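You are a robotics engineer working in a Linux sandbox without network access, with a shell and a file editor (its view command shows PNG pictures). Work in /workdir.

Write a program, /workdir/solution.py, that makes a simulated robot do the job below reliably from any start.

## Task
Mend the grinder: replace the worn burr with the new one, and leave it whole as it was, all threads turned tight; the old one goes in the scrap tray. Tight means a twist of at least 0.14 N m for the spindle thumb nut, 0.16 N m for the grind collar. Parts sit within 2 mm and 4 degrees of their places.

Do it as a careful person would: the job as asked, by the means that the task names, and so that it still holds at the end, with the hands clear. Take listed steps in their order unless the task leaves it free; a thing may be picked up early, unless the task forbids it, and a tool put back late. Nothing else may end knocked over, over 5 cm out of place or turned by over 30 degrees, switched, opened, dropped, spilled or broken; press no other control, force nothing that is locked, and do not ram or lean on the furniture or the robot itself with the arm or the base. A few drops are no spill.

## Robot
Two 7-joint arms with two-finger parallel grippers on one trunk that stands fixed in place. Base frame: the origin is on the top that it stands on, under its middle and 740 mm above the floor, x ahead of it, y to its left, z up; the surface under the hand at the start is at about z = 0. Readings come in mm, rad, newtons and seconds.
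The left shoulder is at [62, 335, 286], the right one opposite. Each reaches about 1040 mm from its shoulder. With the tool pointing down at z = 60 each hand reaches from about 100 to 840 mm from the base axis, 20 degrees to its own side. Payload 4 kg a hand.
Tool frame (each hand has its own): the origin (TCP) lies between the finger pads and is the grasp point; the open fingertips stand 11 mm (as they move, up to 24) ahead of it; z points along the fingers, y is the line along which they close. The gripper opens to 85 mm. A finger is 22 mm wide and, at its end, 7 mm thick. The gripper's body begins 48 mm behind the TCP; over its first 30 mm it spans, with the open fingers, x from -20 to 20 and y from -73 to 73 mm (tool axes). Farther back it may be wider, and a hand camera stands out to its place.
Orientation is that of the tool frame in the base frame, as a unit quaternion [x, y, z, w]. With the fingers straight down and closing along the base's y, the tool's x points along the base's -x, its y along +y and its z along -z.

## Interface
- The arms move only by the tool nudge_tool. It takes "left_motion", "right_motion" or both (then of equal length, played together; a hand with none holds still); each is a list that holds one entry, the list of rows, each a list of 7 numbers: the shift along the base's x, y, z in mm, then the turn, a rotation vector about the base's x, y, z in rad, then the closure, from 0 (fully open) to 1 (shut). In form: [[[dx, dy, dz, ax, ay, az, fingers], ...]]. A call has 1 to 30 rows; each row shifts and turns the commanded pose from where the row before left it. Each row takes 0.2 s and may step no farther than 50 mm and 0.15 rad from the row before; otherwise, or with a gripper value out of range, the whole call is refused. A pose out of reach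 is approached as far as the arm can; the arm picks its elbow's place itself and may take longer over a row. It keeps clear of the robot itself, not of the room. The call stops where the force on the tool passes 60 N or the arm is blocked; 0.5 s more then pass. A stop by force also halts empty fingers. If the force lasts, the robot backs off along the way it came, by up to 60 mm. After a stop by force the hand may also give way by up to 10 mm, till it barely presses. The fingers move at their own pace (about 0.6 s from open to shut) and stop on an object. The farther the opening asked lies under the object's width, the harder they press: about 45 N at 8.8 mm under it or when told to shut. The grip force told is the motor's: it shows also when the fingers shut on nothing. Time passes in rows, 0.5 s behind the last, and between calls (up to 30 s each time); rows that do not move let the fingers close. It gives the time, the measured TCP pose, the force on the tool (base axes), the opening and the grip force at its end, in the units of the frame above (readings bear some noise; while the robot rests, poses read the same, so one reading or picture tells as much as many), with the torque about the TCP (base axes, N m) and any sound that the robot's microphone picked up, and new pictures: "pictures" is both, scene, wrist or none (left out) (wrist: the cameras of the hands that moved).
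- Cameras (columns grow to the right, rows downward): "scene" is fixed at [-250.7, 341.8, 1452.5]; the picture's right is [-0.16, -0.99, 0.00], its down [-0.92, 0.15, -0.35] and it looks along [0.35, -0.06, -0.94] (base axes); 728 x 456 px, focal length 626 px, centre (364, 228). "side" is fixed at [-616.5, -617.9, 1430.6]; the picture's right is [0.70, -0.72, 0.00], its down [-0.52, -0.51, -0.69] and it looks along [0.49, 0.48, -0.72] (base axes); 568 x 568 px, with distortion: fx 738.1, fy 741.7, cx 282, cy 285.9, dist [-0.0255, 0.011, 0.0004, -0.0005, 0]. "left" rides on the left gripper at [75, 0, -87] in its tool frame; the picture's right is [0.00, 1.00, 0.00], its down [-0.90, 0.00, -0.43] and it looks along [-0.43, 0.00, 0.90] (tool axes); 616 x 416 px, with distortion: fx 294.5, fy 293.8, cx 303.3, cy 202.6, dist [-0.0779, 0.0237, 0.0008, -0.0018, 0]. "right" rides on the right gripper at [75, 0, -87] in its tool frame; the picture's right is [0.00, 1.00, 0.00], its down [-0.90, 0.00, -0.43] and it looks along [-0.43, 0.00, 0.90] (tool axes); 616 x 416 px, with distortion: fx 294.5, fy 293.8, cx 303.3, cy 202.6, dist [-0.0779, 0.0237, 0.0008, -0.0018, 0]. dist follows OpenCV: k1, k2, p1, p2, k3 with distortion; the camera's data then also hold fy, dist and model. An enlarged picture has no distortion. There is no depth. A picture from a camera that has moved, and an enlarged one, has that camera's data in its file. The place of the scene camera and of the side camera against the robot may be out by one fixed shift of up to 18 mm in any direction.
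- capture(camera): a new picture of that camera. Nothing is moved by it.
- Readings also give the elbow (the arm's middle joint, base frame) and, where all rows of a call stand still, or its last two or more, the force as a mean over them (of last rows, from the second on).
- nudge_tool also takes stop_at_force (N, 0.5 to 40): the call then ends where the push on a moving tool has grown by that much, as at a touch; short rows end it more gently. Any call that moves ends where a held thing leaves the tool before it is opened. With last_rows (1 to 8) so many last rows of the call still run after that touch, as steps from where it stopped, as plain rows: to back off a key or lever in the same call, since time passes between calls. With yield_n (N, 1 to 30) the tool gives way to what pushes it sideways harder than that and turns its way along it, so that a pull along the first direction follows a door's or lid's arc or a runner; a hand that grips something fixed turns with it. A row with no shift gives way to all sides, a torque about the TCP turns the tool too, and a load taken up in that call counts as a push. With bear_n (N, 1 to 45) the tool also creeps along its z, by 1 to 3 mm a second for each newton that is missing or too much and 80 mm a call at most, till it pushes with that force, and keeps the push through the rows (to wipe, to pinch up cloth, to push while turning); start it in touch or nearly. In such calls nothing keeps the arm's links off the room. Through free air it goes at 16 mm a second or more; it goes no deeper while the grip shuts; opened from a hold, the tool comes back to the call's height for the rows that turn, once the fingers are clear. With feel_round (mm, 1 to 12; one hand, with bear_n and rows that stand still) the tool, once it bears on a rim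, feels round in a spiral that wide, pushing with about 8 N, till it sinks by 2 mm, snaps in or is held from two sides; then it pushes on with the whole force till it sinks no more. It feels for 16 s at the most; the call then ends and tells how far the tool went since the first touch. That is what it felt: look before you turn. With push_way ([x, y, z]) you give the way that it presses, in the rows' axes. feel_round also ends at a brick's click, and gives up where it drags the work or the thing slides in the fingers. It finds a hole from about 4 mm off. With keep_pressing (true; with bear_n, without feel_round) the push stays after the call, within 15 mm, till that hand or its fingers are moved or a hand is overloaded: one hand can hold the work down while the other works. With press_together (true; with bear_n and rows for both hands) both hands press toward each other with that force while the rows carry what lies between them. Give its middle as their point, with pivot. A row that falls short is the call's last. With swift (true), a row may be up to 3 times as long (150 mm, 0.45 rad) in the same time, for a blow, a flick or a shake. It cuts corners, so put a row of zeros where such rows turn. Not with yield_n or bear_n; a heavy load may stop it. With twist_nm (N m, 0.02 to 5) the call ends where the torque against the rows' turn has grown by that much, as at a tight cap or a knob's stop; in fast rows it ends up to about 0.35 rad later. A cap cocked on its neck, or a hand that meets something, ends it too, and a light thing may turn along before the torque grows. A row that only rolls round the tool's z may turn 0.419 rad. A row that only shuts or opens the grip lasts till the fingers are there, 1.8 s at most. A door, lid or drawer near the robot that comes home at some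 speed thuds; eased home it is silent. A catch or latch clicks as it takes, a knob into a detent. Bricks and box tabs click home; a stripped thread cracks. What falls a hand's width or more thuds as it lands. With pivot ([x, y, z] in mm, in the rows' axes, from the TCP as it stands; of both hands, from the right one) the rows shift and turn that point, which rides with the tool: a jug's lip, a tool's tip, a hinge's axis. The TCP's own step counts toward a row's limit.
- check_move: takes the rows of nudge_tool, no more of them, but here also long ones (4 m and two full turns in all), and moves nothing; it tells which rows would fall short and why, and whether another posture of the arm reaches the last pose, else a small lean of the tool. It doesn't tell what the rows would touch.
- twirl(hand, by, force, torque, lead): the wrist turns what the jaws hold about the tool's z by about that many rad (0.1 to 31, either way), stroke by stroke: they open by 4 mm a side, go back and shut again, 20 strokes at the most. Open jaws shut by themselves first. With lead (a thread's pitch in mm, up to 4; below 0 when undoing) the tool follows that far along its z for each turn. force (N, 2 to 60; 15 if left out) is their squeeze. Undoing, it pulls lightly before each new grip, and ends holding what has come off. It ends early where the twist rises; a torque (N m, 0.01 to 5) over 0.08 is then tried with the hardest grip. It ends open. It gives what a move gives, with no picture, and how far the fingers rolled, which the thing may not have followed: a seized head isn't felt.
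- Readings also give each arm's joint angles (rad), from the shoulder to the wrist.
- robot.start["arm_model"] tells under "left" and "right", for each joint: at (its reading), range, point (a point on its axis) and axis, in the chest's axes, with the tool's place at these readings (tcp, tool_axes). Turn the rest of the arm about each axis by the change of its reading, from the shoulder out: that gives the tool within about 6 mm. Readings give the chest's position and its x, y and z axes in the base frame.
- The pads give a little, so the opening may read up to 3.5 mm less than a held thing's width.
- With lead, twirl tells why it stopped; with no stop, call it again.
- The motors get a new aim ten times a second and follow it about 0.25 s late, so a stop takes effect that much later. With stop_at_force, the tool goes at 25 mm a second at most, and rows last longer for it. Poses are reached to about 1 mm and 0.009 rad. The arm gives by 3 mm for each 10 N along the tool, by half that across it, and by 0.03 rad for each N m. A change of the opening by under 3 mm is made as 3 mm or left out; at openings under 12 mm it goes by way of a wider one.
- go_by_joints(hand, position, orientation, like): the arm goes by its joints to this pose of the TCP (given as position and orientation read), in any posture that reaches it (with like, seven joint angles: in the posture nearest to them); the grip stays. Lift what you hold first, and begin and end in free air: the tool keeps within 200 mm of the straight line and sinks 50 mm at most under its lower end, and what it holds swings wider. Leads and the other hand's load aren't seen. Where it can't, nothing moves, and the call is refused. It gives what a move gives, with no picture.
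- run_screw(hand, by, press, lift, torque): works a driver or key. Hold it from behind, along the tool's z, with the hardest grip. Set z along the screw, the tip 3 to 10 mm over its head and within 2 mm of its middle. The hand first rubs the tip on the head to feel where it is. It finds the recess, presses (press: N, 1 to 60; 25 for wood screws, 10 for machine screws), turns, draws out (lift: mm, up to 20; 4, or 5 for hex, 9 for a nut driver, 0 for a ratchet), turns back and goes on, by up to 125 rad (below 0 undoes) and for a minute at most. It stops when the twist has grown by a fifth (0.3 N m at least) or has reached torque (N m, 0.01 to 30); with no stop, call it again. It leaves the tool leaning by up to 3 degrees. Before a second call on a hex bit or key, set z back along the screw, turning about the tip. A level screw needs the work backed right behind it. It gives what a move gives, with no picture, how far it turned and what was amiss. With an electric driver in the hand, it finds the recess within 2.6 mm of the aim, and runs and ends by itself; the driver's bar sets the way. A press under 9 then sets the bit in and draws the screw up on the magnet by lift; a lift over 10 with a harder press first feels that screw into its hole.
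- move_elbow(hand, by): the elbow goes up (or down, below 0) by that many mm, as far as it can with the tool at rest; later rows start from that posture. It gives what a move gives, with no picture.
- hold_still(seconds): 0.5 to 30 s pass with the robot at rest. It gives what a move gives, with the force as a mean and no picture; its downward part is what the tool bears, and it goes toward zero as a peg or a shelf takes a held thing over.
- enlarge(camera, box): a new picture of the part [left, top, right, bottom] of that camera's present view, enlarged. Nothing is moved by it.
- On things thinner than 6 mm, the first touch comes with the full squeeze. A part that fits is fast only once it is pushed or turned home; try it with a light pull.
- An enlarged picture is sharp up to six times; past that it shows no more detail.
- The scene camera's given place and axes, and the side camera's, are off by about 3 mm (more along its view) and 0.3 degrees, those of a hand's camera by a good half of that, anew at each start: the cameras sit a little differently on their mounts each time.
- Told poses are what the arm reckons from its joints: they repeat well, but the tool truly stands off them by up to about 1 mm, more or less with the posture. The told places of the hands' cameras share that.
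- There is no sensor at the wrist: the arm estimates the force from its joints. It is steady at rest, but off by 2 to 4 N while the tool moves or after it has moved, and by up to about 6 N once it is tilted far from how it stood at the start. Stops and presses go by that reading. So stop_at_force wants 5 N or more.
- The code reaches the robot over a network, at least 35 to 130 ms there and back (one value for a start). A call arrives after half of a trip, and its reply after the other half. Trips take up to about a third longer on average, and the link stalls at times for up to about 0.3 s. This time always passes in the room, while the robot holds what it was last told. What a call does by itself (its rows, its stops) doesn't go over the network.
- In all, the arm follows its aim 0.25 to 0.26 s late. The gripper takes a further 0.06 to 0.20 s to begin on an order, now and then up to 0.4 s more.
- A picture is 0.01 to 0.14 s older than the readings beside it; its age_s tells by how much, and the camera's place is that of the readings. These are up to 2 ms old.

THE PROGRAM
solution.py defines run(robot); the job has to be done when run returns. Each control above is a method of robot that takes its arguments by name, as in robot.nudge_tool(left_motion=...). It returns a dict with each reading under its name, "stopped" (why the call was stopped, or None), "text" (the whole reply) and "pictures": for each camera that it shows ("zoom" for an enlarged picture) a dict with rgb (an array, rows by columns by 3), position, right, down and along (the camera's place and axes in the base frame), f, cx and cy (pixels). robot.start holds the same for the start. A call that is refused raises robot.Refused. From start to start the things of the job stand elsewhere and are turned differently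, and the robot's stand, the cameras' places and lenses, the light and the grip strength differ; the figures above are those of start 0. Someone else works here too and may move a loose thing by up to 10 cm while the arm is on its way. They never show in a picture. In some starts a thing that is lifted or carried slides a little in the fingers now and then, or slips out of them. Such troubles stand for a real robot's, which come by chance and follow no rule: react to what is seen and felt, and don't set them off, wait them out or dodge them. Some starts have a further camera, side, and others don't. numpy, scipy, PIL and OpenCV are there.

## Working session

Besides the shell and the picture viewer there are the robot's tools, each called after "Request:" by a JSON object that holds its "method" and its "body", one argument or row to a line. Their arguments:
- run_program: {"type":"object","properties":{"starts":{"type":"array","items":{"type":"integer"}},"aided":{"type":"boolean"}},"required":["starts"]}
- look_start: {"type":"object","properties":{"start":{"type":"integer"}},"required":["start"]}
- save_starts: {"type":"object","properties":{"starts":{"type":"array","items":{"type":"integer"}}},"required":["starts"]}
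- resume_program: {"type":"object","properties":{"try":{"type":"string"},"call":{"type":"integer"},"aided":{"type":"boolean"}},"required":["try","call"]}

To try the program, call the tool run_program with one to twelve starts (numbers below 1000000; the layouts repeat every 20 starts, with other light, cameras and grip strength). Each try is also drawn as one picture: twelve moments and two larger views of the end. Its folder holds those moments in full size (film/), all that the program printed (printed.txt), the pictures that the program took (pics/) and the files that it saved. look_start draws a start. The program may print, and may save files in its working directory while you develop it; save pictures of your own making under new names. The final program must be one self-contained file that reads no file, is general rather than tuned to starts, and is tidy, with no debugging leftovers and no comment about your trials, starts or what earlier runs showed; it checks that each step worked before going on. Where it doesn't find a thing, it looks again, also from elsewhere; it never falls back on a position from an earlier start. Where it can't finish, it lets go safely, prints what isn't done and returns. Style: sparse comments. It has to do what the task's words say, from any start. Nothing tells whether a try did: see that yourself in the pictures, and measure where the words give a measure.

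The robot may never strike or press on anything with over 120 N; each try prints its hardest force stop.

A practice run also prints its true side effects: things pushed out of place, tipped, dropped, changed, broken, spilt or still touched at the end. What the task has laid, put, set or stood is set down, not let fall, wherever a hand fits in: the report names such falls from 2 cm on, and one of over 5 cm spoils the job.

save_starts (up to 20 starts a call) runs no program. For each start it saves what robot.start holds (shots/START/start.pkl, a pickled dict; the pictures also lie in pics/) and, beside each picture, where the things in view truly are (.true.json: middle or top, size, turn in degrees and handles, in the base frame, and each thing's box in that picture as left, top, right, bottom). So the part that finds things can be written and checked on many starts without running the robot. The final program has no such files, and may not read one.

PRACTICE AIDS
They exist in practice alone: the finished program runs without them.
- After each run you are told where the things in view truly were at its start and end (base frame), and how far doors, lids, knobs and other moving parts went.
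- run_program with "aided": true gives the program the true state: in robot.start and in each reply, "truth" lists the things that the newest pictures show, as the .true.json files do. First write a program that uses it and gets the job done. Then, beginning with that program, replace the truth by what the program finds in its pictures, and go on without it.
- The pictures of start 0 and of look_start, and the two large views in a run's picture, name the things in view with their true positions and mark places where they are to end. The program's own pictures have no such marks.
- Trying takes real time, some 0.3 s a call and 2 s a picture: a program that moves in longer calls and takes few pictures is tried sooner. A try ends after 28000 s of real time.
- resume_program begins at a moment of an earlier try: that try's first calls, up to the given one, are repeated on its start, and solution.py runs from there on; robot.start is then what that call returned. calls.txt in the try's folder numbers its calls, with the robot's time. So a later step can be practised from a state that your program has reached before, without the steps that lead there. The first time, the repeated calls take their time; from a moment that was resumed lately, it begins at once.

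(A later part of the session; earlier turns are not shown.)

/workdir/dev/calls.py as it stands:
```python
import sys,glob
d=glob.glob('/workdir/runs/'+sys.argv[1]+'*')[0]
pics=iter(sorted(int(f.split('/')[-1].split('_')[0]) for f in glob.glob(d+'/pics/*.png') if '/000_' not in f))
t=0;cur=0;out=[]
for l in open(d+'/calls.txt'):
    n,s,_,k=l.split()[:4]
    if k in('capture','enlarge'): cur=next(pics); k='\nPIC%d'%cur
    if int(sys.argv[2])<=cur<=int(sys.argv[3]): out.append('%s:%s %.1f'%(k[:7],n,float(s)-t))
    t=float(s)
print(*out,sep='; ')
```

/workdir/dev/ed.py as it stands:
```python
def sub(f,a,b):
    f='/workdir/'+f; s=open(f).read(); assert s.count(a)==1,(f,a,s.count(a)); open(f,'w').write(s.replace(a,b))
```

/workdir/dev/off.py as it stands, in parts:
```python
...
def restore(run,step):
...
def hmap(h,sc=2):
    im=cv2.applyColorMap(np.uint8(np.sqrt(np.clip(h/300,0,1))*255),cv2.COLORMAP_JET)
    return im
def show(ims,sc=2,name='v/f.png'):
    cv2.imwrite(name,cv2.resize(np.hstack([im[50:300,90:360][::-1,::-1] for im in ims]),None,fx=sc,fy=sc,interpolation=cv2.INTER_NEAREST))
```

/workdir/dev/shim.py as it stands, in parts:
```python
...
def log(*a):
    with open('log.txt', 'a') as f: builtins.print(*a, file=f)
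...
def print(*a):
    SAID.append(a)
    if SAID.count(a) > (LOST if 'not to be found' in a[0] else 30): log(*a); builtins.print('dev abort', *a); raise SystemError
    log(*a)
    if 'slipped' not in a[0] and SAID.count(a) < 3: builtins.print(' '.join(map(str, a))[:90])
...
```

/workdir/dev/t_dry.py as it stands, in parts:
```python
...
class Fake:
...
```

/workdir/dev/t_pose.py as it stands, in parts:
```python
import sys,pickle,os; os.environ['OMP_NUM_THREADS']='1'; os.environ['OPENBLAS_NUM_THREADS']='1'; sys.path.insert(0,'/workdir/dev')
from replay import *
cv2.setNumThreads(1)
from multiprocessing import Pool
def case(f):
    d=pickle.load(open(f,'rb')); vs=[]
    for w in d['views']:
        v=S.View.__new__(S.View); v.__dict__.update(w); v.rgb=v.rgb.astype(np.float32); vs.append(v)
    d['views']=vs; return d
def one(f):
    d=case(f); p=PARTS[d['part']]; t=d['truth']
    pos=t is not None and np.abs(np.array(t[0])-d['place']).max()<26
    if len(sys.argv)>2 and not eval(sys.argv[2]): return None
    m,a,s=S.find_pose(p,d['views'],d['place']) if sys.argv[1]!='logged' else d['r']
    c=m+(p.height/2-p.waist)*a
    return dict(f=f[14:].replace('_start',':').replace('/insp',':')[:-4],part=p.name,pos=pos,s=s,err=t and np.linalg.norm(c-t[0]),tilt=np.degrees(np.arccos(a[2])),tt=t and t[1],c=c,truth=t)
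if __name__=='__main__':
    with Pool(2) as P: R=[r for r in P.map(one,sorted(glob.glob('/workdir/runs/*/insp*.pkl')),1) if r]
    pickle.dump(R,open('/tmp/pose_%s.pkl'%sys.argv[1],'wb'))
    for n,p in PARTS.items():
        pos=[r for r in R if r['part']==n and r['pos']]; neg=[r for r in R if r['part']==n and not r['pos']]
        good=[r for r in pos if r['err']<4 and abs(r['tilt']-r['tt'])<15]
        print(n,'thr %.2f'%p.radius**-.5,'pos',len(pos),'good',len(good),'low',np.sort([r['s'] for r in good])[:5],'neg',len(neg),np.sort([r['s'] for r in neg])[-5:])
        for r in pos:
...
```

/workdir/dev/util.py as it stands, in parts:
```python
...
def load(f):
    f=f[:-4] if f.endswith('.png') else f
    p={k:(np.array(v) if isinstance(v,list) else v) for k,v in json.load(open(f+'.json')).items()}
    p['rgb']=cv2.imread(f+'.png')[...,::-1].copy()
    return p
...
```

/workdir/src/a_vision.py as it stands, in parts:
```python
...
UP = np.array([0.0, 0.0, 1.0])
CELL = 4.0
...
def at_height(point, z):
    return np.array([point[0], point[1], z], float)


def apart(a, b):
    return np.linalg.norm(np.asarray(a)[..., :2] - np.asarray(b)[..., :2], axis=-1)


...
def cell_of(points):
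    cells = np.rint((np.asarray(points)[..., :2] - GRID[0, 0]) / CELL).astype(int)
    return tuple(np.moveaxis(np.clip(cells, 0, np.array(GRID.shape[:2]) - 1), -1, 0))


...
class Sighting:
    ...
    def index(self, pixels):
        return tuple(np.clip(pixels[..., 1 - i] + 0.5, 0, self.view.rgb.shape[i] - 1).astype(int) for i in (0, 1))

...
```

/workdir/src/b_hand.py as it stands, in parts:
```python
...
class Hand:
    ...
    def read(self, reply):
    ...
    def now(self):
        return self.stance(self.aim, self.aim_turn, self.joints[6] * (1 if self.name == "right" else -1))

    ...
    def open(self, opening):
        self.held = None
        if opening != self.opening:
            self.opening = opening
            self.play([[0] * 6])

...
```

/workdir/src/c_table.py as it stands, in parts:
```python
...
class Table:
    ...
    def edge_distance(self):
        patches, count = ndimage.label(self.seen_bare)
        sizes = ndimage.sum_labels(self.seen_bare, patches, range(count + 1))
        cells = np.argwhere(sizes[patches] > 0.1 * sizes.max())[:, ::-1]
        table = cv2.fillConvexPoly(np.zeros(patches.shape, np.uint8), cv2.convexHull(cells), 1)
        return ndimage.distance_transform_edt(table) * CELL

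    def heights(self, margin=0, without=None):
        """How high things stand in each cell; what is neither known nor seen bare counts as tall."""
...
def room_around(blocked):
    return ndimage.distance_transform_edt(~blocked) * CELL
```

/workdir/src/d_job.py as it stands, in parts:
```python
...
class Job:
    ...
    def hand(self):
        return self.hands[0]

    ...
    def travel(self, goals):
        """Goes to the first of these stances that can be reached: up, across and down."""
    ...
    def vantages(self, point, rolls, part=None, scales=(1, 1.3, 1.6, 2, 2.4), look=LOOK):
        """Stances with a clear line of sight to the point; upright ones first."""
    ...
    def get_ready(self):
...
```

```bash
cd /workdir && sed -n '520,552p' runs/032_start73/log.txt | cut -c1-210; ls runs/032_start73/film | tr '\n' ' '; python3 dev/calls.py 032_start73 370 420 | grep -o "PIC[0-9]*:[0-9]*" | tr '\n' ' '
```

```text
    #341 t482.1 r n5 d[-118.6   68.1    0.1] a0.24 o85  -> [279.5, 199.2, 281.7] w 85.3 g 0.1 F [1.0, 1.0, -0.3] Mz -0.02 q7 0.056 el 12 
    #342 t482.1 capture {'camera': 'right'}
  < hover ([282.97 206.76]) = view
  > hover ([284.14  67.98])
    #343 check every row is in reach
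    #344 t484.2 r n5 d[   0.3 -138.4    0.1] a-0.12 o85  -> [280.0, 60.2, 282.1] w 85.3 g 0.1 F [0.6, 0.7, 1.1] Mz 0.02 q7 0.066 el 12 
    #345 t484.2 capture {'camera': 'right'}
  < hover ([284.14  67.98]) = view
  > hover ([428. -96.])
    #346 check every row is in reach
    #347 t486.7 r n7 d[ 140.8 -161.1    0. ] a-0.49 o85  -> [420.9, -101.3, 281.9] w 85.3 g 0.1 F [0.5, 1.2, -0.5] Mz 0.01 q7 0.14 el 30 
    #348 t486.7 capture {'camera': 'right'}
  < hover ([428. -96.]) = view
  > hover ([588.  -4.])
    #349 check every row is in reach
    #350 t489.0 r n6 d[159.9  92.2   0.1] a-0.02 o85  -> [581.1, -8.2, 281.4] w 85.3 g 0.0 F [1.3, -0.9, 0.0] Mz 0.17 q7 0.133 el 33 
    #351 t489.0 capture {'camera': 'right'}
  < hover ([588.  -4.]) = view
  > inspect (nut [588.    -4.     8.85])
    #352 check every row is in reach
    #353 t490.5 r n2 d[ 0.   0.  30.7] a-0.00 o85  -> [581.1, -8.3, 312.0] w 85.3 g 0.1 F [0.4, -1.4, -0.3] Mz 0.0 q7 0.117 el 28 
    #354 t492.1 r n5 d[  61.5 -154.1    0.1] a-0.00 o85  -> [627.4, -137.3, 316.3] w 85.3 g 0.1 F [-37.3, 24.1, -17.8] Mz 1.85 q7 0.424 el 52 
    #355 t493.1 r n3 d[ 15.  -25.3  -3.4] a-0.12 o85  -> [625.7, -140.0, 323.6] w 85.3 g 0.0 F [-0.7, 0.5, 4.1] Mz -0.06 q7 0.426 el 53 ['stopped in row 3 (right hand): the force on the tool passed its limit at
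    #356 check every row is in reach
    #357 t495.1 r n5 d[-28.  147.5 -15.1] a0.18 o85  -> [596.4, 9.2, 306.0] w 85.3 g 0.1 F [0.3, 0.2, 1.0] Mz -0.05 q7 0.36 el 10 
    #358 t495.9 r n1 d[ 1.3 -1.7  2.5] a0.01 o85  -> [597.9, 6.4, 308.5] w 85.3 g 0.2 F [0.4, 0.5, 0.0] Mz 0.06 q7 0.374 el 14 
    #359 t497.6 r n6 d[  -0.     0.2 -195.9] a-0.00 o85  -> [598.4, 6.8, 111.3] w 85.3 g 0.3 F [-2.1, 1.7, 0.3] Mz -0.11 q7 0.438 el 31 
    #360 t497.6 enlarge {'camera': 'right', 'box': [220, 146, 383, 257]}
    #361 check every row is in reach
    #362 t499.4 r n4 d[-101.4   27.3    0.2] a-0.31 o85  -> [496.6, 33.8, 112.7] w 85.3 g 0.0 F [1.1, 1.2, -0.1] Mz 0.01 q7 0.051 el 48 
    #363 t499.4 enlarge {'camera': 'right', 'box': [348, 41, 513, 152]}
  POSE 363 nut at [588.  -4.   9.] -> [586.2  -1.2   6.9] tilt 178 head 143 sup 0.49 truth ([553.0, -12.0, 16.0], 84, -1.0) err 36.1
  < inspect (nut [588.    -4.     8.85]) = True
00_0s.png 01_44s.png 02_94s.png 03_148s.png 04_241s.png 05_380s.png 06_612s.png 07_754s.png 08_930s.png 09_1145s.png 10_1412s.png 11_1665s.png PIC372:330 PIC375:333 PIC378:336 PIC381:339 PIC384:342 PIC387:345 PIC390:348 PIC393:351 PIC403:360 PIC406:363 PIC420:376 
```

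```bash
cd /workdir && ls runs/032_start73/pics | grep -E "side|scene" | grep png | tr '\n' ' '; python3 - <<'E'
import cv2,numpy as np,glob
d='/workdir/runs/032_start73/'
fs=[d+'pics/000_scene.png']+glob.glob('/workdir/shots/13/pics/*side.png')[:1]+[d+'pics/393_right.png',d+'film/01_44s.png',d+'pics/000_right.png']
cv2.imwrite('/workdir/v/m.png',np.vstack([np.hstack([cv2.resize(cv2.imread(f),(728,470)) for f in fs[i:i+2]]) for i in (0,2)])); print(fs)
E
```

```text
000_scene.png 000_side.png 001_scene.png 002_side.png 025_scene.png 026_side.png ['/workdir/runs/032_start73/pics/000_scene.png', '/workdir/shots/13/pics/000_side.png', '/workdir/runs/032_start73/pics/393_right.png', '/workdir/runs/032_start73/film/01_44s.png', '/workdir/runs/032_start73/pics/000_right.png']
```

View /workdir/v/m.png

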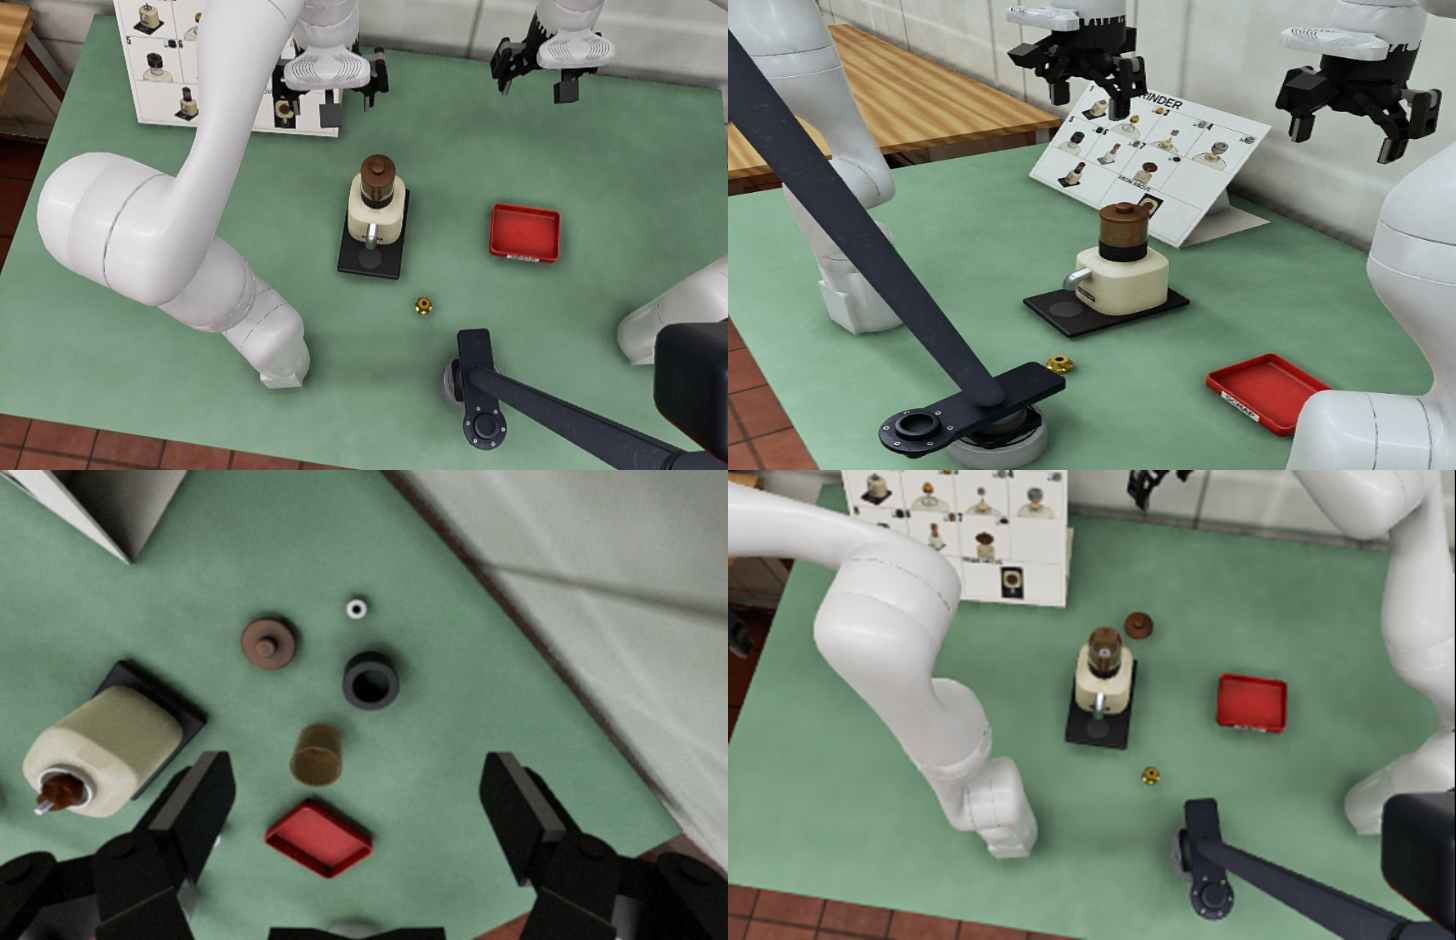

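```bash
cd /workdir && python3 - <<'E'
import glob,json,collections
D=collections.defaultdict(set)
for d in glob.glob('runs/0[23]*')+glob.glob('shots/*'):
    s=int(d.split('start')[-1].split('/')[-1])
    try: D[s%20].add((s,)+tuple(int(round(v)) for h in('right','left') for v in json.load(open(d+'/pics/000_%s.json'%h))['position']))
    except Exception as e: pass
for k in sorted(D): print(k,*sorted(D[k])[:3])
E
cat dev/t_dry.py; cat dev/t_mc.py; cat dev/off.py
```

```text
0 (0, 382, 52, 448, 349, 462, 497) (40, 384, 2, 449, 353, 457, 492) (60, 301, 11, 495, 359, 450, 508)
1 (1, 301, 18, 449, 231, 342, 550) (41, 300, 26, 527, 221, 352, 521) (101, 300, 6, 449, 265, 424, 529)
2 (2, 298, -48, 535, 257, 176, 494) (42, 381, -59, 449, 226, 226, 543) (102, 294, -72, 449, 229, 220, 557)
3 (3, 381, 55, 450, 226, 452, 532) (43, 294, 70, 449, 288, 484, 478) (103, 383, 38, 449, 248, 437, 547)
4 (4, 245, -197, 529, 293, 80, 502) (44, 260, -171, 570, 275, 138, 538) (104, 249, -190, 549, 292, 84, 524)
5 (5, 298, -49, 530, 209, 246, 522) (45, 296, -59, 546, 196, 260, 541) (65, 298, -44, 529, 238, 208, 485)
6 (6, 298, -47, 492, 298, 394, 535) (46, 297, -54, 534, 179, 277, 569) (66, 384, 19, 448, 371, 440, 474)
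7 (7, 257, -176, 571, 289, 94, 450) (47, 254, -181, 514, 352, 170, 450) (107, 259, -172, 556, 274, 140, 521)
8 (8, 288, -99, 472, 246, 197, 551) (48, 267, -156, 490, 254, 181, 490) (108, 270, -148, 499, 276, 137, 537)
9 (9, 294, -71, 449, 323, 370, 524) (49, 381, -58, 449, 216, 238, 559) (109, 300, -32, 532, 208, 246, 562)
10 (10, 301, 7, 528, 171, 284, 567) (50, 384, 8, 449, 310, 495, 480) (70, 301, 14, 449, 332, 524, 495)
11 (11, 248, -193, 553, 278, 131, 529) (51, 256, -179, 561, 285, 109, 486)
12 (12, 382, -51, 449, 307, 257, 474) (52, 383, -32, 471, 236, 212, 496)
13 (13, 292, -81, 498, 241, 205, 486) (53, 292, -80, 449, 235, 212, 556) (73, 291, -87, 449, 235, 213, 516)
14 (14, 287, -98, 449, 252, 186, 551) (54, 285, -110, 509, 360, 325, 483) (74, 290, -88, 449, 224, 227, 528)
15 (15, 378, -78, 449, 252, 186, 579) (55, 379, -74, 449, 262, 168, 554) (75, 283, -114, 475, 264, 164, 500)
16 (16, 273, -140, 530, 275, 137, 502) (56, 337, -203, 477, 264, 162, 450) (76, 263, -165, 449, 284, 113, 545)
17 (17, 283, -114, 503, 230, 220, 510) (57, 292, -77, 449, 247, 194, 522) (77, 294, -76, 448, 251, 187, 488)
18 (18, 291, -83, 522, 252, 184, 564) (58, 380, -64, 450, 238, 208, 524)
19 (19, 298, -51, 543, 247, 195, 537) (59, 292, -84, 449, 226, 225, 567) (79, 296, -56, 539, 258, 175, 526)
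import sys,pickle,json,glob,time,numpy as np,cv2
np.set_printoptions(suppress=True,precision=2,linewidth=200)
exec(''.join(open(f).read() for f in sorted(glob.glob('src/*.py'))))
class Fake:
    def __init__(s,st): s.start=st; s.st=dict(st)
    def nudge_tool(s,**k):
        for h in ('left','right'):
            if h+'_motion' in k:
                p=np.array(s.st[h+'_position']); R=Rotation.from_quat(s.st[h+'_orientation'])
                for r in k[h+'_motion'][0]:
                    assert np.linalg.norm(r[:3])<=50 and np.linalg.norm(r[3:6])<=0.15,r
                    p=p+r[:3]; R=Rotation.from_rotvec(r[3:6])*R
                s.st[h+'_position']=p; s.st[h+'_orientation']=R.as_quat()
                q=list(s.st[h+'_joint angles']); q[6]*=0.5; s.st[h+"_joint angles"]=q
        return s.st
    def check_move(s,**k): return {'text':'every row is in reach'}
    def capture(s,camera): return s.start
    def move_elbow(s,**k): return s.st

for n in range(int(sys.argv[1]),20,2):
    s=pickle.load(open(f'shots/{n}/start.pkl','rb'))
    T={t['name']:t for f in glob.glob(f'shots/{n}/pics/*.true.json') for t in json.load(open(f))['things']}
    j=Job(Fake(s)); got=[]
    def measure(p,f,rolls=(0,),*a,**k):
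        j.travel(j.vantages(f+p.face*UP,rolls,p)); j.hand.joints[6]=0; got.append(j.hand.now()[[2,3]].round(1).tolist()); return f
    j.measure=measure; t0=time.time(); rolls=[]
    try:
        j.get_ready()
        for p in j.covers:
            for spot in j.parking_spots(p):
                r=j.choose_roll(p,spot,ROLLS[:9])
                if r is not None: p.foot=spot; p.state='loose'; rolls.append(float(round(r,1))); break
            else: print(n,'no room',p.name)
        if j.table.tray: j.hover(j.table.tray[0],1.8)
        e=j.table.edge_distance()
        print(n,j.hand.name,j.hands[1].at.round(),got[1:3],max(map(abs,rolls)),'burr',j.choose_roll(j.new,at_height(T['new burr']['centre'],0)),'edge',[int(e[cell_of(q)]) for q in (s['right_position'],s['left_position'],j.table.axis)],min(int(e[cell_of(p.foot)]) for p in j.covers))
    except Setback as x: print(n,'SETBACK',x,got)
exec(open('dev/off.py').read())
seed=int(sys.argv[1]); rng=np.random.default_rng(seed); T=time.time(); out=[]
runs=[d[14:] for d in glob.glob('/workdir/runs/026*')]+['021_start%d'%s for s in (40,41,42,43,45,46,47,49,52)]
class Done(Exception): pass
def trial(run,step,foot,axis):
    job=restore(run,step); p=job.steps()[step][2][0]; hand=job.hand
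    p.foot,p.axis,p.state=foot,axis,'loose'; hand.opening=hand.width=85
    def goto(s): hand.aim,hand.aim_turn=hand.pose(s); hand.joints[6]=s[3]*(1 if hand.name=='right' else -1)
    goto(hand.over(job.seat(p)+120*UP,0))
    def travel(goals):
        for g in goals:
            if job.route(g) is not None: return goto(g)
        raise Setback('no way')
    job.travel=travel
    def op(o): raise Done
    hand.open=op; job.make_room=lambda p:None
    try:
        for look in ASKANCE: travel(job.vantages(p.middle,ROLLS,p,(1.2,1.6,2,2.4),look))
    except Setback: return 'look',job,p
    try: job.fetch(p,None)
    except Done: return 'ok',job,p
    except Setback: pass
    for o in job.parts:
        if o is not p and o.state=='loose' and o is not job.worn: o.state='held'
    try: job.fetch(p,None)
    except Done: return 'room',job,p
    except Setback: pass
    return 'grip',job,p
if __name__=='__main__' and seed>=0:
  while time.time()-T<float(sys.argv[2]):
    run=runs[rng.integers(len(runs))]; step=rng.integers(1,13); job=restore(run,step); p=job.steps()[step][2][0]
    a=p.foot[:2]; b=job.table.axis if step>6 else restore(run,step+1).parts[step-1].foot[:2]
    at=a+unit(b-a)*(rng.uniform(30,130) if step<7 else max(0,rng.uniform(-80,60)))+rng.normal(0,55,2)
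    tilt=rng.choice([0,2.04 if 'burr' in p.name else np.pi/2,np.pi],p=[.4,.45,.15])
    p.axis=np.r_[np.sin(tilt)*level(rng.uniform(0,7)),np.cos(tilt)]; p.foot=at_height(at,0)
    h=job.table.heights(0,without=p); h[(h==100)]=11; floor=h[cell_of(p.middle)]
    if floor not in (0,4,11,122): continue
    p.foot[2]=(floor-1 if floor>5 else floor)-p.points()[:,2].min()
    if (h[cell_of(p.points())]>floor).any(): continue
    r,job,p=trial(run,step,p.foot,p.axis); out.append((r,run,step,p.foot,p.axis))
    if r in('grip','look'): print(r,run,step,p.name,p.middle.round(),'tilt',round(tilt,1),'local',local(p.middle,job.table.axis,job.table.front).round(),'reach',apart(p.middle,job.hand.shoulder).round(),'tray',np.abs(local(p.middle,*job.table.tray)).round(),flush=True)
  print({k:sum(o[0]==k for o in out) for k in ('ok','room','grip','look')}); pickle.dump(out,open('/tmp/mc%d.pkl'%seed,'wb'))
# offline job from a saved state: job=restore('027_start40',7)
import sys,glob,pickle,zlib,base64,time
exec(''.join(open(f).read() for f in sorted(glob.glob('/workdir/src/*.py'))))
np.set_printoptions(suppress=True,precision=2,linewidth=200)
def restore(run,step):
    st=pickle.loads(zlib.decompress(base64.b64decode(open(glob.glob('/workdir/runs/%s*/state%02d.txt'%(run,step))[0]).read())))
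    job=Job.__new__(Job); job.failed_grips=[]; job.dead_ends=[]; job.parts=grinder_parts(); *job.covers,job.worn,job.new=job.parts
    for p,d in zip(job.parts,st['parts']):
        for k in ('foot','state','axis'): setattr(p,k,d.get(k,UP))
    job.hands=[]
    for d in st['hands']:
        h=Hand.__new__(Hand); h.__dict__.update(d); h.held=None; h.lens=View.__new__(View); h.lens.__dict__.update(d['lens']); job.hands.append(h)
        h.reaches=lambda s,h=h: all(map(h.in_range,s[1:]))
    job.table=Table(job.parts,job.hands); job.table.__dict__.update(st['table'])
    for p in job.parts:
        if p.state=='fitted': p.foot=job.seat(p)
    job.fitter=job.hand
    return job
def hmap(h,sc=2):
    im=cv2.applyColorMap(np.uint8(np.sqrt(np.clip(h/300,0,1))*255),cv2.COLORMAP_JET)
    return im
def show(ims,sc=2,name='v/f.png'):
    cv2.imwrite(name,cv2.resize(np.hstack([im[50:300,90:360][::-1,::-1] for im in ims]),None,fx=sc,fy=sc,interpolation=cv2.INTER_NEAREST))
```

```bash
cd /workdir && cat > /tmp/t4.py <<'E'
exec(open('dev/off.py').read())
ims=[]
for step in (1,5,6):
    j=restore('032_start73',step); im=hmap(j.table.heights()); im[j.table.heights()>800]=255; im[j.table.seen_bare]=(0,120,0); ims.append(im)
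show(ims)
E
python3 /tmp/t4.py
```

```text
(no output)
```

View /workdir/v/f.png

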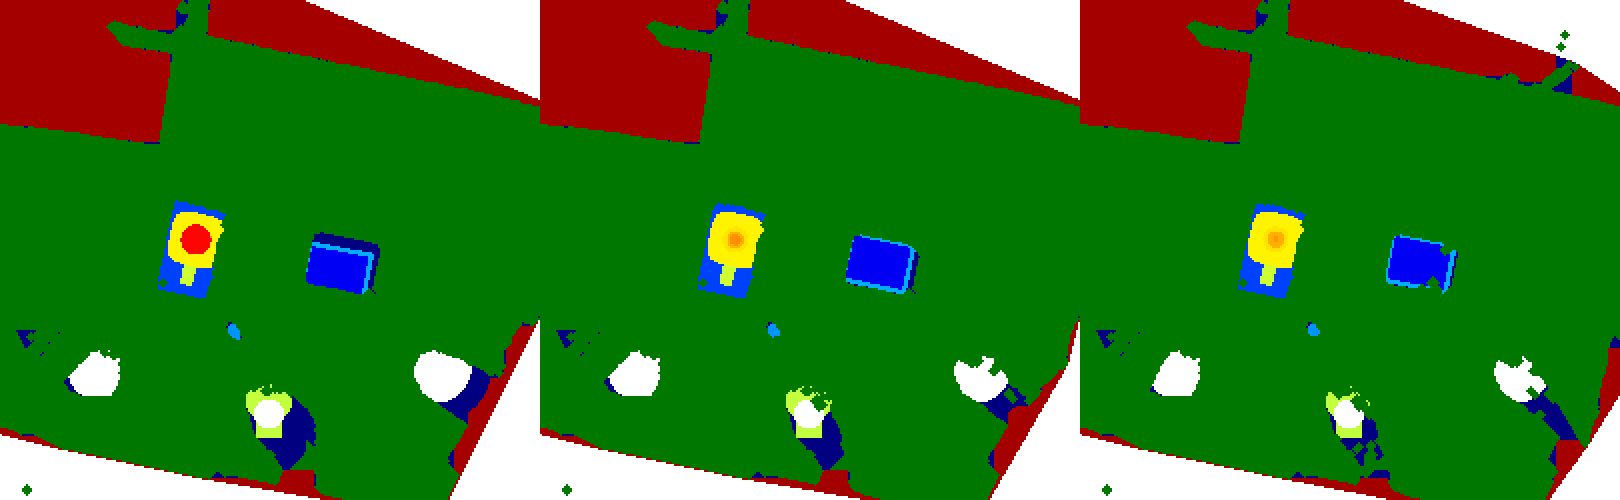

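```bash
cd /workdir && cat > /tmp/t5.py <<'E'
exec(open('dev/off.py').read())
ims=[]
for d in sorted(glob.glob('runs/02[6-9]*')+glob.glob('runs/03[02]*')):
    step=int(sorted(glob.glob(d+'/state*'))[-1][-6:-4]); j=restore(d[5:],step); t=j.table
    im=np.full((*t.seen_bare.shape,3),255,np.uint8); im[t.edge_distance()>0]=(0,0,255)
    keep=t.seen_bare; t.seen_bare=room_around(room_around(~keep)>50)<=50
    im[t.edge_distance()>0]=(255,150,0); im[keep]=(0,120,0)
    im=np.ascontiguousarray(cv2.resize(im[::-1,::-1],None,fx=.45,fy=.45,interpolation=cv2.INTER_AREA)); cv2.putText(im,d[6:8]+':'+d[-2:],(2,152),0,.4,(0,0,0)); ims.append(im)
while len(ims)%7: ims.append(ims[0]*0)
cv2.imwrite('v/f.png',np.vstack([np.hstack(ims[i:i+7]) for i in range(0,len(ims),7)]))
E
python3 /tmp/t5.py
```

```text
(no output)
```

View /workdir/v/f.png

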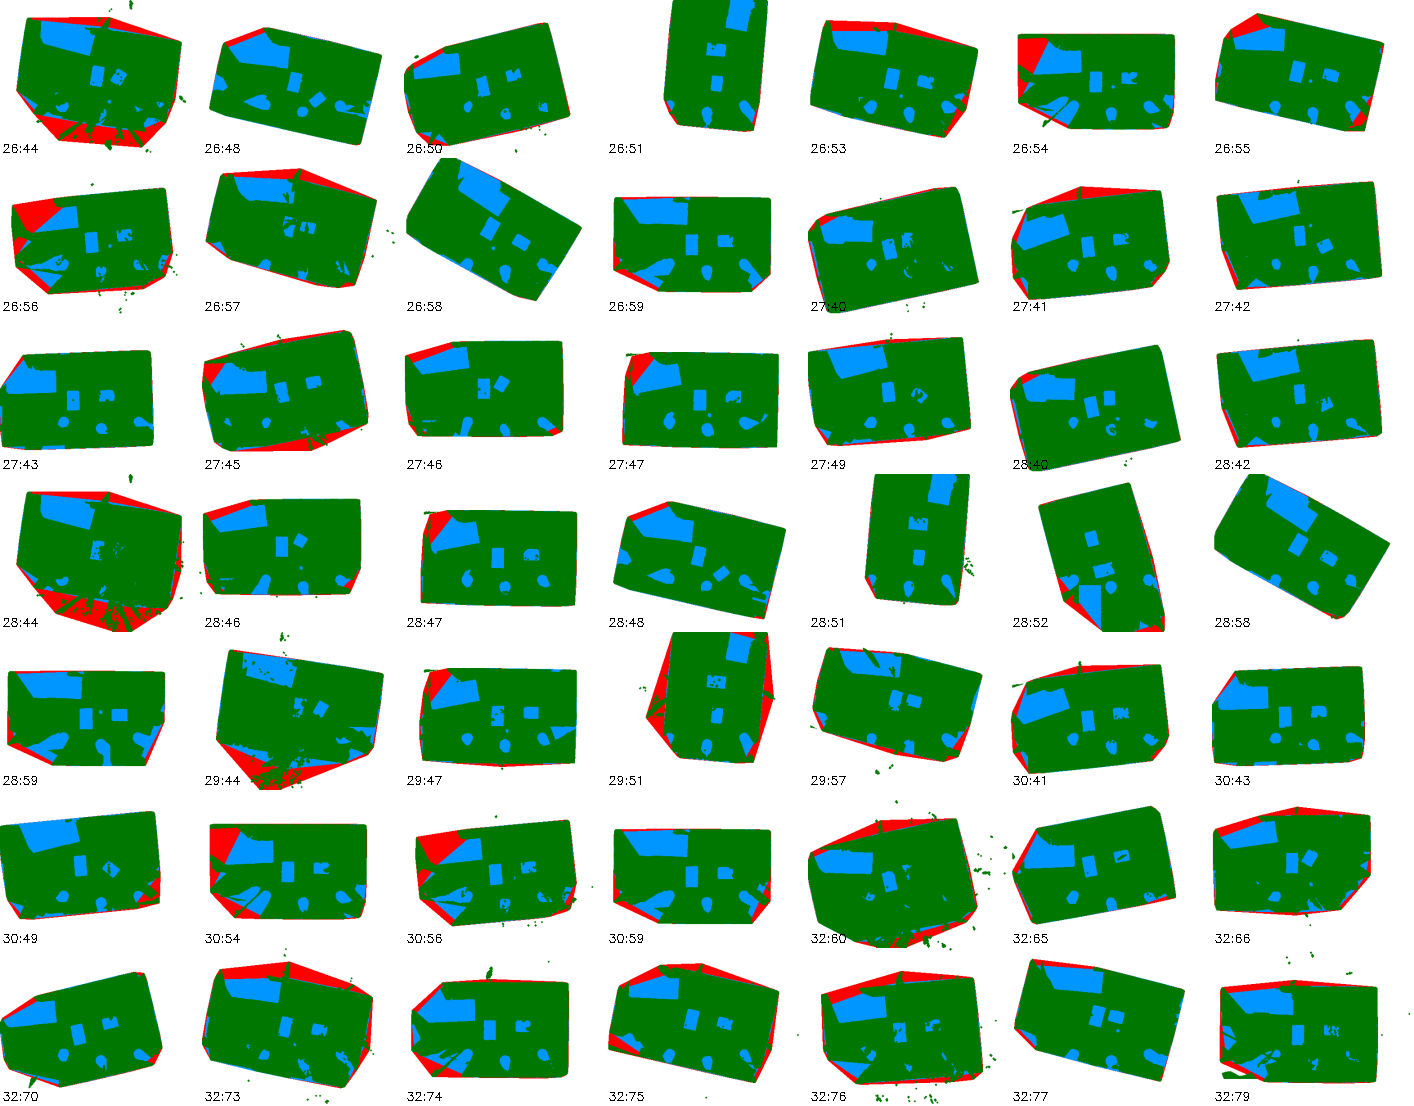

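Request:
{"method": "save_starts", "body": {
  "starts": [200,201,202,203,204,205,206,207,208,209,210,211,212,213,214,215,216,217,218,219]
}}

```text
shots/200: start.pkl, pics/000_scene.true.json, pics/000_right.true.json, pics/000_left.true.json, pics/000_side.true.json
shots/201: start.pkl, pics/000_scene.true.json, pics/000_right.true.json, pics/000_left.true.json, pics/000_side.true.json
shots/202: start.pkl, pics/000_scene.true.json, pics/000_right.true.json, pics/000_left.true.json, pics/000_side.true.json
shots/203: start.pkl, pics/000_scene.true.json, pics/000_right.true.json, pics/000_left.true.json, pics/000_side.true.json
shots/204: start.pkl, pics/000_scene.true.json, pics/000_right.true.json, pics/000_left.true.json, pics/000_side.true.json
shots/205: start.pkl, pics/000_scene.true.json, pics/000_right.true.json, pics/000_left.true.json, pics/000_side.true.json
shots/206: start.pkl, pics/000_scene.true.json, pics/000_right.true.json, pics/000_left.true.json, pics/000_side.true.json
shots/207: start.pkl, pics/000_scene.true.json, pics/000_right.true.json, pics/000_left.true.json, pics/000_side.true.json
shots/208: start.pkl, pics/000_scene.true.json, pics/000_right.true.json, pics/000_left.true.json, pics/000_side.true.json
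shots/209: start.pkl, pics/000_scene.true.json, pics/000_right.true.json, pics/000_left.true.json, pics/000_side.true.json
shots/210: start.pkl, pics/000_scene.true.json, pics/000_right.true.json, pics/000_left.true.json, pics/000_side.true.json
shots/211: start.pkl, pics/000_scene.true.json, pics/000_right.true.json, pics/000_left.true.json, pics/000_side.true.json
shots/212: start.pkl, pics/000_scene.true.json, pics/000_right.true.json, pics/000_left.true.json, pics/000_side.true.json
shots/213: start.pkl, pics/000_scene.true.json, pics/000_right.true.json, pics/000_left.true.json, pics/000_side.true.json
shots/214: start.pkl, pics/000_scene.true.json, pics/000_right.true.json, pics/000_left.true.json, pics/000_side.true.json
shots/215: start.pkl, pics/000_scene.true.json, pics/000_right.true.json, pics/000_left.true.json, pics/000_side.true.json
shots/216: start.pkl, pics/000_scene.true.json, pics/000_right.true.json, pics/000_left.true.json, pics/000_side.true.json
shots/217: start.pkl, pics/000_scene.true.json, pics/000_right.true.json, pics/000_left.true.json, pics/000_side.true.json
shots/218: start.pkl, pics/000_scene.true.json, pics/000_right.true.json, pics/000_left.true.json, pics/000_side.true.json
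shots/219: start.pkl, pics/000_scene.true.json, pics/000_right.true.json, pics/000_left.true.json, pics/000_side.true.json
```

Request:
{"method": "save_starts", "body": {
  "starts": [220,221,222,223,224,225,226,227,228,229,230,231,232,233,234,235,236,237,238,239]
}}

```text
shots/220: start.pkl, pics/000_scene.true.json, pics/000_right.true.json, pics/000_left.true.json, pics/000_side.true.json
shots/221: start.pkl, pics/000_scene.true.json, pics/000_right.true.json, pics/000_left.true.json, pics/000_side.true.json
shots/222: start.pkl, pics/000_scene.true.json, pics/000_right.true.json, pics/000_left.true.json, pics/000_side.true.json
shots/223: start.pkl, pics/000_scene.true.json, pics/000_right.true.json, pics/000_left.true.json, pics/000_side.true.json
shots/224: start.pkl, pics/000_scene.true.json, pics/000_right.true.json, pics/000_left.true.json, pics/000_side.true.json
shots/225: start.pkl, pics/000_scene.true.json, pics/000_right.true.json, pics/000_left.true.json, pics/000_side.true.json
shots/226: start.pkl, pics/000_scene.true.json, pics/000_right.true.json, pics/000_left.true.json, pics/000_side.true.json
shots/227: start.pkl, pics/000_scene.true.json, pics/000_right.true.json, pics/000_left.true.json, pics/000_side.true.json
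shots/228: start.pkl, pics/000_scene.true.json, pics/000_right.true.json, pics/000_left.true.json, pics/000_side.true.json
shots/229: start.pkl, pics/000_scene.true.json, pics/000_right.true.json, pics/000_left.true.json, pics/000_side.true.json
shots/230: start.pkl, pics/000_scene.true.json, pics/000_right.true.json, pics/000_left.true.json, pics/000_side.true.json
shots/231: start.pkl, pics/000_scene.true.json, pics/000_right.true.json, pics/000_left.true.json, pics/000_side.true.json
shots/232: start.pkl, pics/000_scene.true.json, pics/000_right.true.json, pics/000_left.true.json, pics/000_side.true.json
shots/233: start.pkl, pics/000_scene.true.json, pics/000_right.true.json, pics/000_left.true.json, pics/000_side.true.json
shots/234: start.pkl, pics/000_scene.true.json, pics/000_right.true.json, pics/000_left.true.json, pics/000_side.true.json
shots/235: start.pkl, pics/000_scene.true.json, pics/000_right.true.json, pics/000_left.true.json, pics/000_side.true.json
shots/236: start.pkl, pics/000_scene.true.json, pics/000_right.true.json, pics/000_left.true.json, pics/000_side.true.json
shots/237: start.pkl, pics/000_scene.true.json, pics/000_right.true.json, pics/000_left.true.json, pics/000_side.true.json
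shots/238: start.pkl, pics/000_scene.true.json, pics/000_right.true.json, pics/000_left.true.json, pics/000_side.true.json
shots/239: start.pkl, pics/000_scene.true.json, pics/000_right.true.json, pics/000_left.true.json, pics/000_side.true.json
```

```bash
cd /workdir && python3 - <<'E'
import sys; sys.path.insert(0,'/workdir/dev')
from ed import sub
sub('src/c_table.py','''        patches, count = ndimage.label(self.seen_bare)
        sizes = ndimage.sum_labels(self.seen_bare, patches, range(count + 1))
        cells = np.argwhere(sizes[patches] > 0.1 * sizes.max())[:, ::-1]
        table = cv2.fillConvexPoly(np.zeros(patches.shape, np.uint8), cv2.convexHull(cells), 1)
        return ndimage.distance_transform_edt(table) * CELL
''','''        """Only broad patches outline the table: shadows on the walls look green too."""
        broad = room_around(room_around(~self.seen_bare) > 45) <= 45
        hull = cv2.convexHull(np.argwhere(broad)[:, ::-1])
        return room_around(cv2.fillConvexPoly(np.zeros(broad.shape, np.uint8), hull, 1) == 0)
''')
sub('src/c_table.py','''    return ndimage.distance_transform_edt(~blocked) * CELL''','''    return cv2.distanceTransform(np.uint8(~blocked), cv2.DIST_L2, cv2.DIST_MASK_PRECISE) * CELL''')
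s=open('dev/t_dry.py').read()
s=s[:s.index('for n in range')]+'''
cv2.setNumThreads(1)
ok=0
for n in sorted(int(d[6:]) for d in glob.glob('shots/*'))[int(sys.argv[1])::2]:
  if len(sys.argv)>2 and str(n) not in sys.argv[2:]: continue
  for side in (1,0):
    s=pickle.load(open(f'shots/{n}/start.pkl','rb'))
    if not side: s['pictures'].pop('side',0)
    T={t['name']:t for f in glob.glob(f'shots/{n}/pics/*.true.json') for t in json.load(open(f))['things']}
    j=Job(Fake(s)); got=[]; lid=T['timber hopper lid']['centre']
    def measure(p,f,rolls=(0,-1.5,1.5,-2.7,2.7),*a,**k):
        j.travel(j.vantages(f+p.face*UP,rolls,p)); j.hand.joints[6]=0; got.append(j.hand.now()[[2,3]].round(1).tolist())
        if apart(f,lid)>22: print(n,side,'lid off by',apart(f,lid).round())
        return at_height(lid,f[2]) if apart(f,lid)<28 else None
    j.measure=measure
    try:
        j.get_ready(); ok+=1; e=j.table.edge_distance()
        if j.hand.name!='right' or apart(j.hands[1].at,lid)<330 or e[cell_of(j.hands[1].at)]<100: print(n,side,j.hand.name,j.hands[1].at.round(),apart(j.hands[1].at,lid).round(),e[cell_of(j.hands[1].at)].round())
    except Setback as x: print(n,side,'SETBACK',x,got)
print('ok',ok)
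'''
open('dev/t_dry.py','w').write(s)
E
export OMP_NUM_THREADS=1 OPENBLAS_NUM_THREADS=1; time (python3 dev/t_dry.py 0 & python3 dev/t_dry.py 1; wait)
```

```text
230 0 SETBACK the grinder is not to be seen []
ok 59
203 0 right [283. 565. 500.] 318.0 155.0
227 0 right [373. 272. 500.] 233.0 147.0
ok 60
real	1m55.355s
user	3m41.446s
sys	0m6.842s
```

```bash
cd /workdir && for d in runs/0[23]* shots/*; do [ -f $d/pics/000_scene.png ] && [ ! -f $d/pics/000_side.png ] && echo -n "$d "; done; echo; python3 - <<'E'
import cv2,numpy as np
cv2.imwrite('/workdir/v/m.png',np.vstack([np.hstack([cv2.resize(cv2.imread(f'/workdir/shots/{n}/pics/000_{c}.png'),(480,310),interpolation=cv2.INTER_AREA) for c in ('scene','left','right')]) for n in (230,227)]))
E
```

```text
(no output)
```

View /workdir/v/m.png

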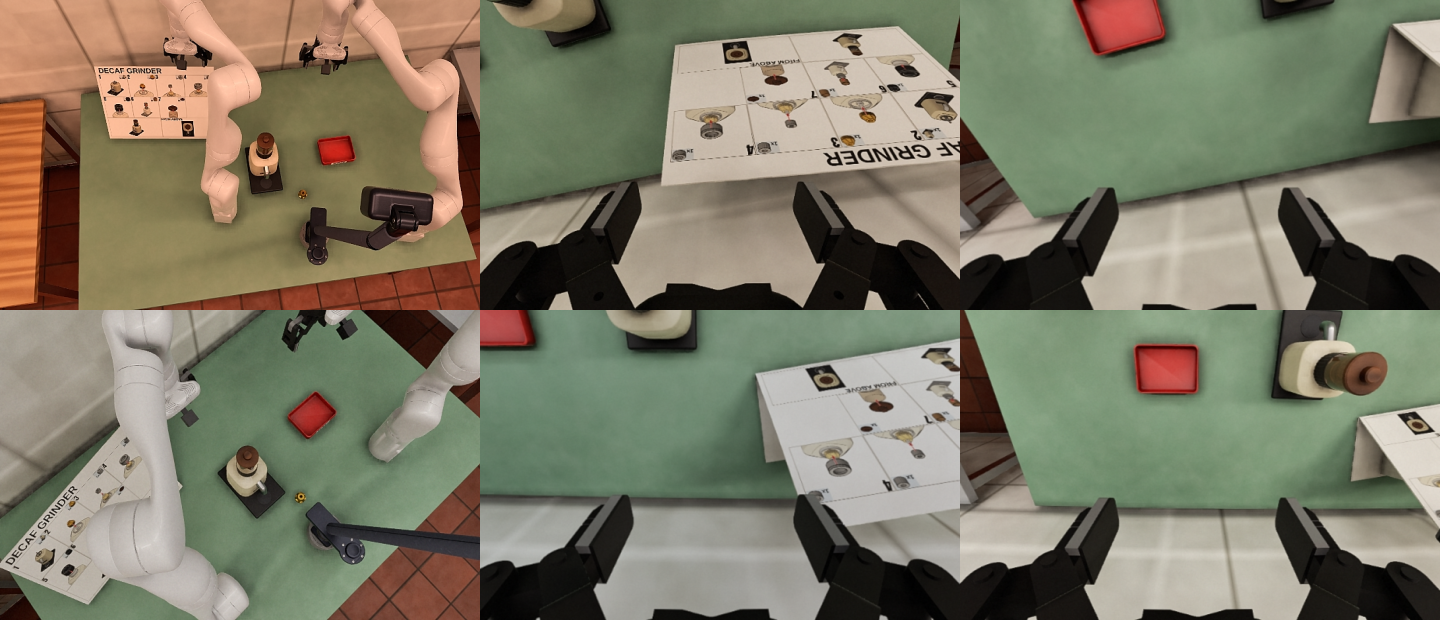

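```bash
cd /workdir && cat > /tmp/t6.py <<'E'
import glob,cv2,numpy as np,pickle
R=[];seen=set()
for d in sorted(glob.glob('shots/*')+glob.glob('runs/0[23]*')):
    n=int(d.split('start')[-1].split('/')[-1])
    if n in seen or 'resume' in d: continue
    seen.add(n)
    for c in('scene','side','left','right'):
        im=cv2.imread(f'{d}/pics/000_{c}.png')
        if im is None: continue
        L=np.log(cv2.GaussianBlur(im[...,::-1].astype(np.float32),(0,0),.7)+4); r,b=L[...,0]-L[...,1],L[...,2]-L[...,1]
        g=(r+b<-0.25)&(L[...,1]>3.5)
        h,e,f=np.histogram2d(r[g],b[g],np.arange(-1.2,1,.04)); i,j=np.unravel_index(cv2.GaussianBlur(h,(0,0),1).argmax(),h.shape)
        m=(abs(r-e[i]-.02)<.1)&(abs(b-f[j]-.02)<.1)
        w=L.mean(2)>np.percentile(L.mean(2),97)
        R.append((n,c,np.median(r[m]),np.median(b[m]),m.mean(),np.median(r[w]),np.median(b[w]),np.exp(np.median(L[...,1][m])),d))
pickle.dump(R,open('/tmp/col.pkl','wb'))
im=np.full((700,900,3),255,np.uint8)
P=lambda r,b:(int(500+r*600),int(230-b*600))
cv2.line(im,P(-1,0),P(1,0),(0,0,0)); cv2.line(im,P(0,-1),P(0,1),(0,0,0)); cv2.line(im,P(-.06,-.04),P(-.06,-1),(0,0,255)); cv2.line(im,P(-.06,-.04),P(-1,-.04),(0,0,255))
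for t in np.arange(-.8,.8,.1): cv2.circle(im,P(t,0),2,(0,0,0)); cv2.circle(im,P(0,t),2,(0,0,0))
for n,c,r,b,fr,wr,wb,g,d in R:
    cv2.circle(im,P(r,b),3,(0,150,0) if c in('left','right') else (255,0,0),-1); cv2.circle(im,P(wr,wb),2,(150,150,150),-1)
cv2.imwrite('v/f.png',im); print(len(R))
for x in sorted(R,key=lambda x:-x[2])[:8]+sorted(R,key=lambda x:-x[3])[:8]+sorted(R,key=lambda x:x[7])[:3]+sorted(R,key=lambda x:-x[7])[:3]: print(x[:2],np.round(x[2:8],2).tolist())
E
python3 /tmp/t6.py
```

```text
396
(59, 'scene') [0.1, -0.42, 0.47, 0.14, -0.18, 126.65]
(230, 'scene') [0.08, -0.4, 0.38, 0.27, -0.17, 122.95]
(203, 'scene') [-0.07, -0.28, 0.34, 0.11, -0.07, 152.53]
(11, 'left') [-0.09, -0.18, 0.49, -0.06, -0.13, 184.09]
(58, 'right') [-0.1, -0.27, 0.44, 0.12, -0.08, 147.28]
(7, 'left') [-0.1, -0.21, 0.45, 0.1, -0.06, 169.23]
(12, 'side') [-0.1, -0.22, 0.28, 0.07, -0.06, 160.89]
(103, 'scene') [-0.11, -0.22, 0.37, 0.06, -0.02, 153.66]
(232, 'left') [-0.21, -0.1, 0.53, -0.02, 0.0, 163.24]
(202, 'left') [-0.41, -0.1, 0.52, -0.2, 0.07, 164.44]
(49, 'scene') [-0.25, -0.11, 0.4, -0.04, 0.05, 157.44]
(232, 'scene') [-0.22, -0.11, 0.39, -0.01, 0.0, 184.43]
(212, 'side') [-0.24, -0.12, 0.45, -0.01, 0.02, 152.54]
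(49, 'left') [-0.19, -0.12, 0.56, 0.02, 0.01, 175.43]
(57, 'left') [-0.16, -0.12, 0.59, 0.0, -0.0, 223.3]
(232, 'side') [-0.21, -0.12, 0.29, 0.01, -0.0, 170.51]
(10, 'left') [-0.23, -0.26, 0.5, 0.0, -0.06, 112.17]
(209, 'right') [-0.27, -0.17, 0.48, 0.0, -0.01, 114.59]
(109, 'scene') [-0.22, -0.28, 0.4, 0.02, -0.06, 115.15]
(57, 'left') [-0.16, -0.12, 0.59, 0.0, -0.0, 223.3]
(204, 'right') [-0.24, -0.18, 0.54, -0.0, -0.0, 200.63]
(76, 'left') [-0.17, -0.2, 0.42, 0.0, -0.0, 192.05][ WARN:0@0.006] global loadsave.cpp:275 findDecoder imread_('runs/020_start44/pics/000_scene.png'): can't open/read file: check file path/integrity
[ WARN:0@0.006] global loadsave.cpp:275 findDecoder imread_('runs/020_start44/pics/000_side.png'): can't open/read file: check file path/integrity
[ WARN:0@0.006] global loadsave.cpp:275 findDecoder imread_('runs/020_start44/pics/000_left.png'): can't open/read file: check file path/integrity
[ WARN:0@0.006] global loadsave.cpp:275 findDecoder imread_('runs/020_start44/pics/000_right.png'): can't open/read file: check file path/integrity
```

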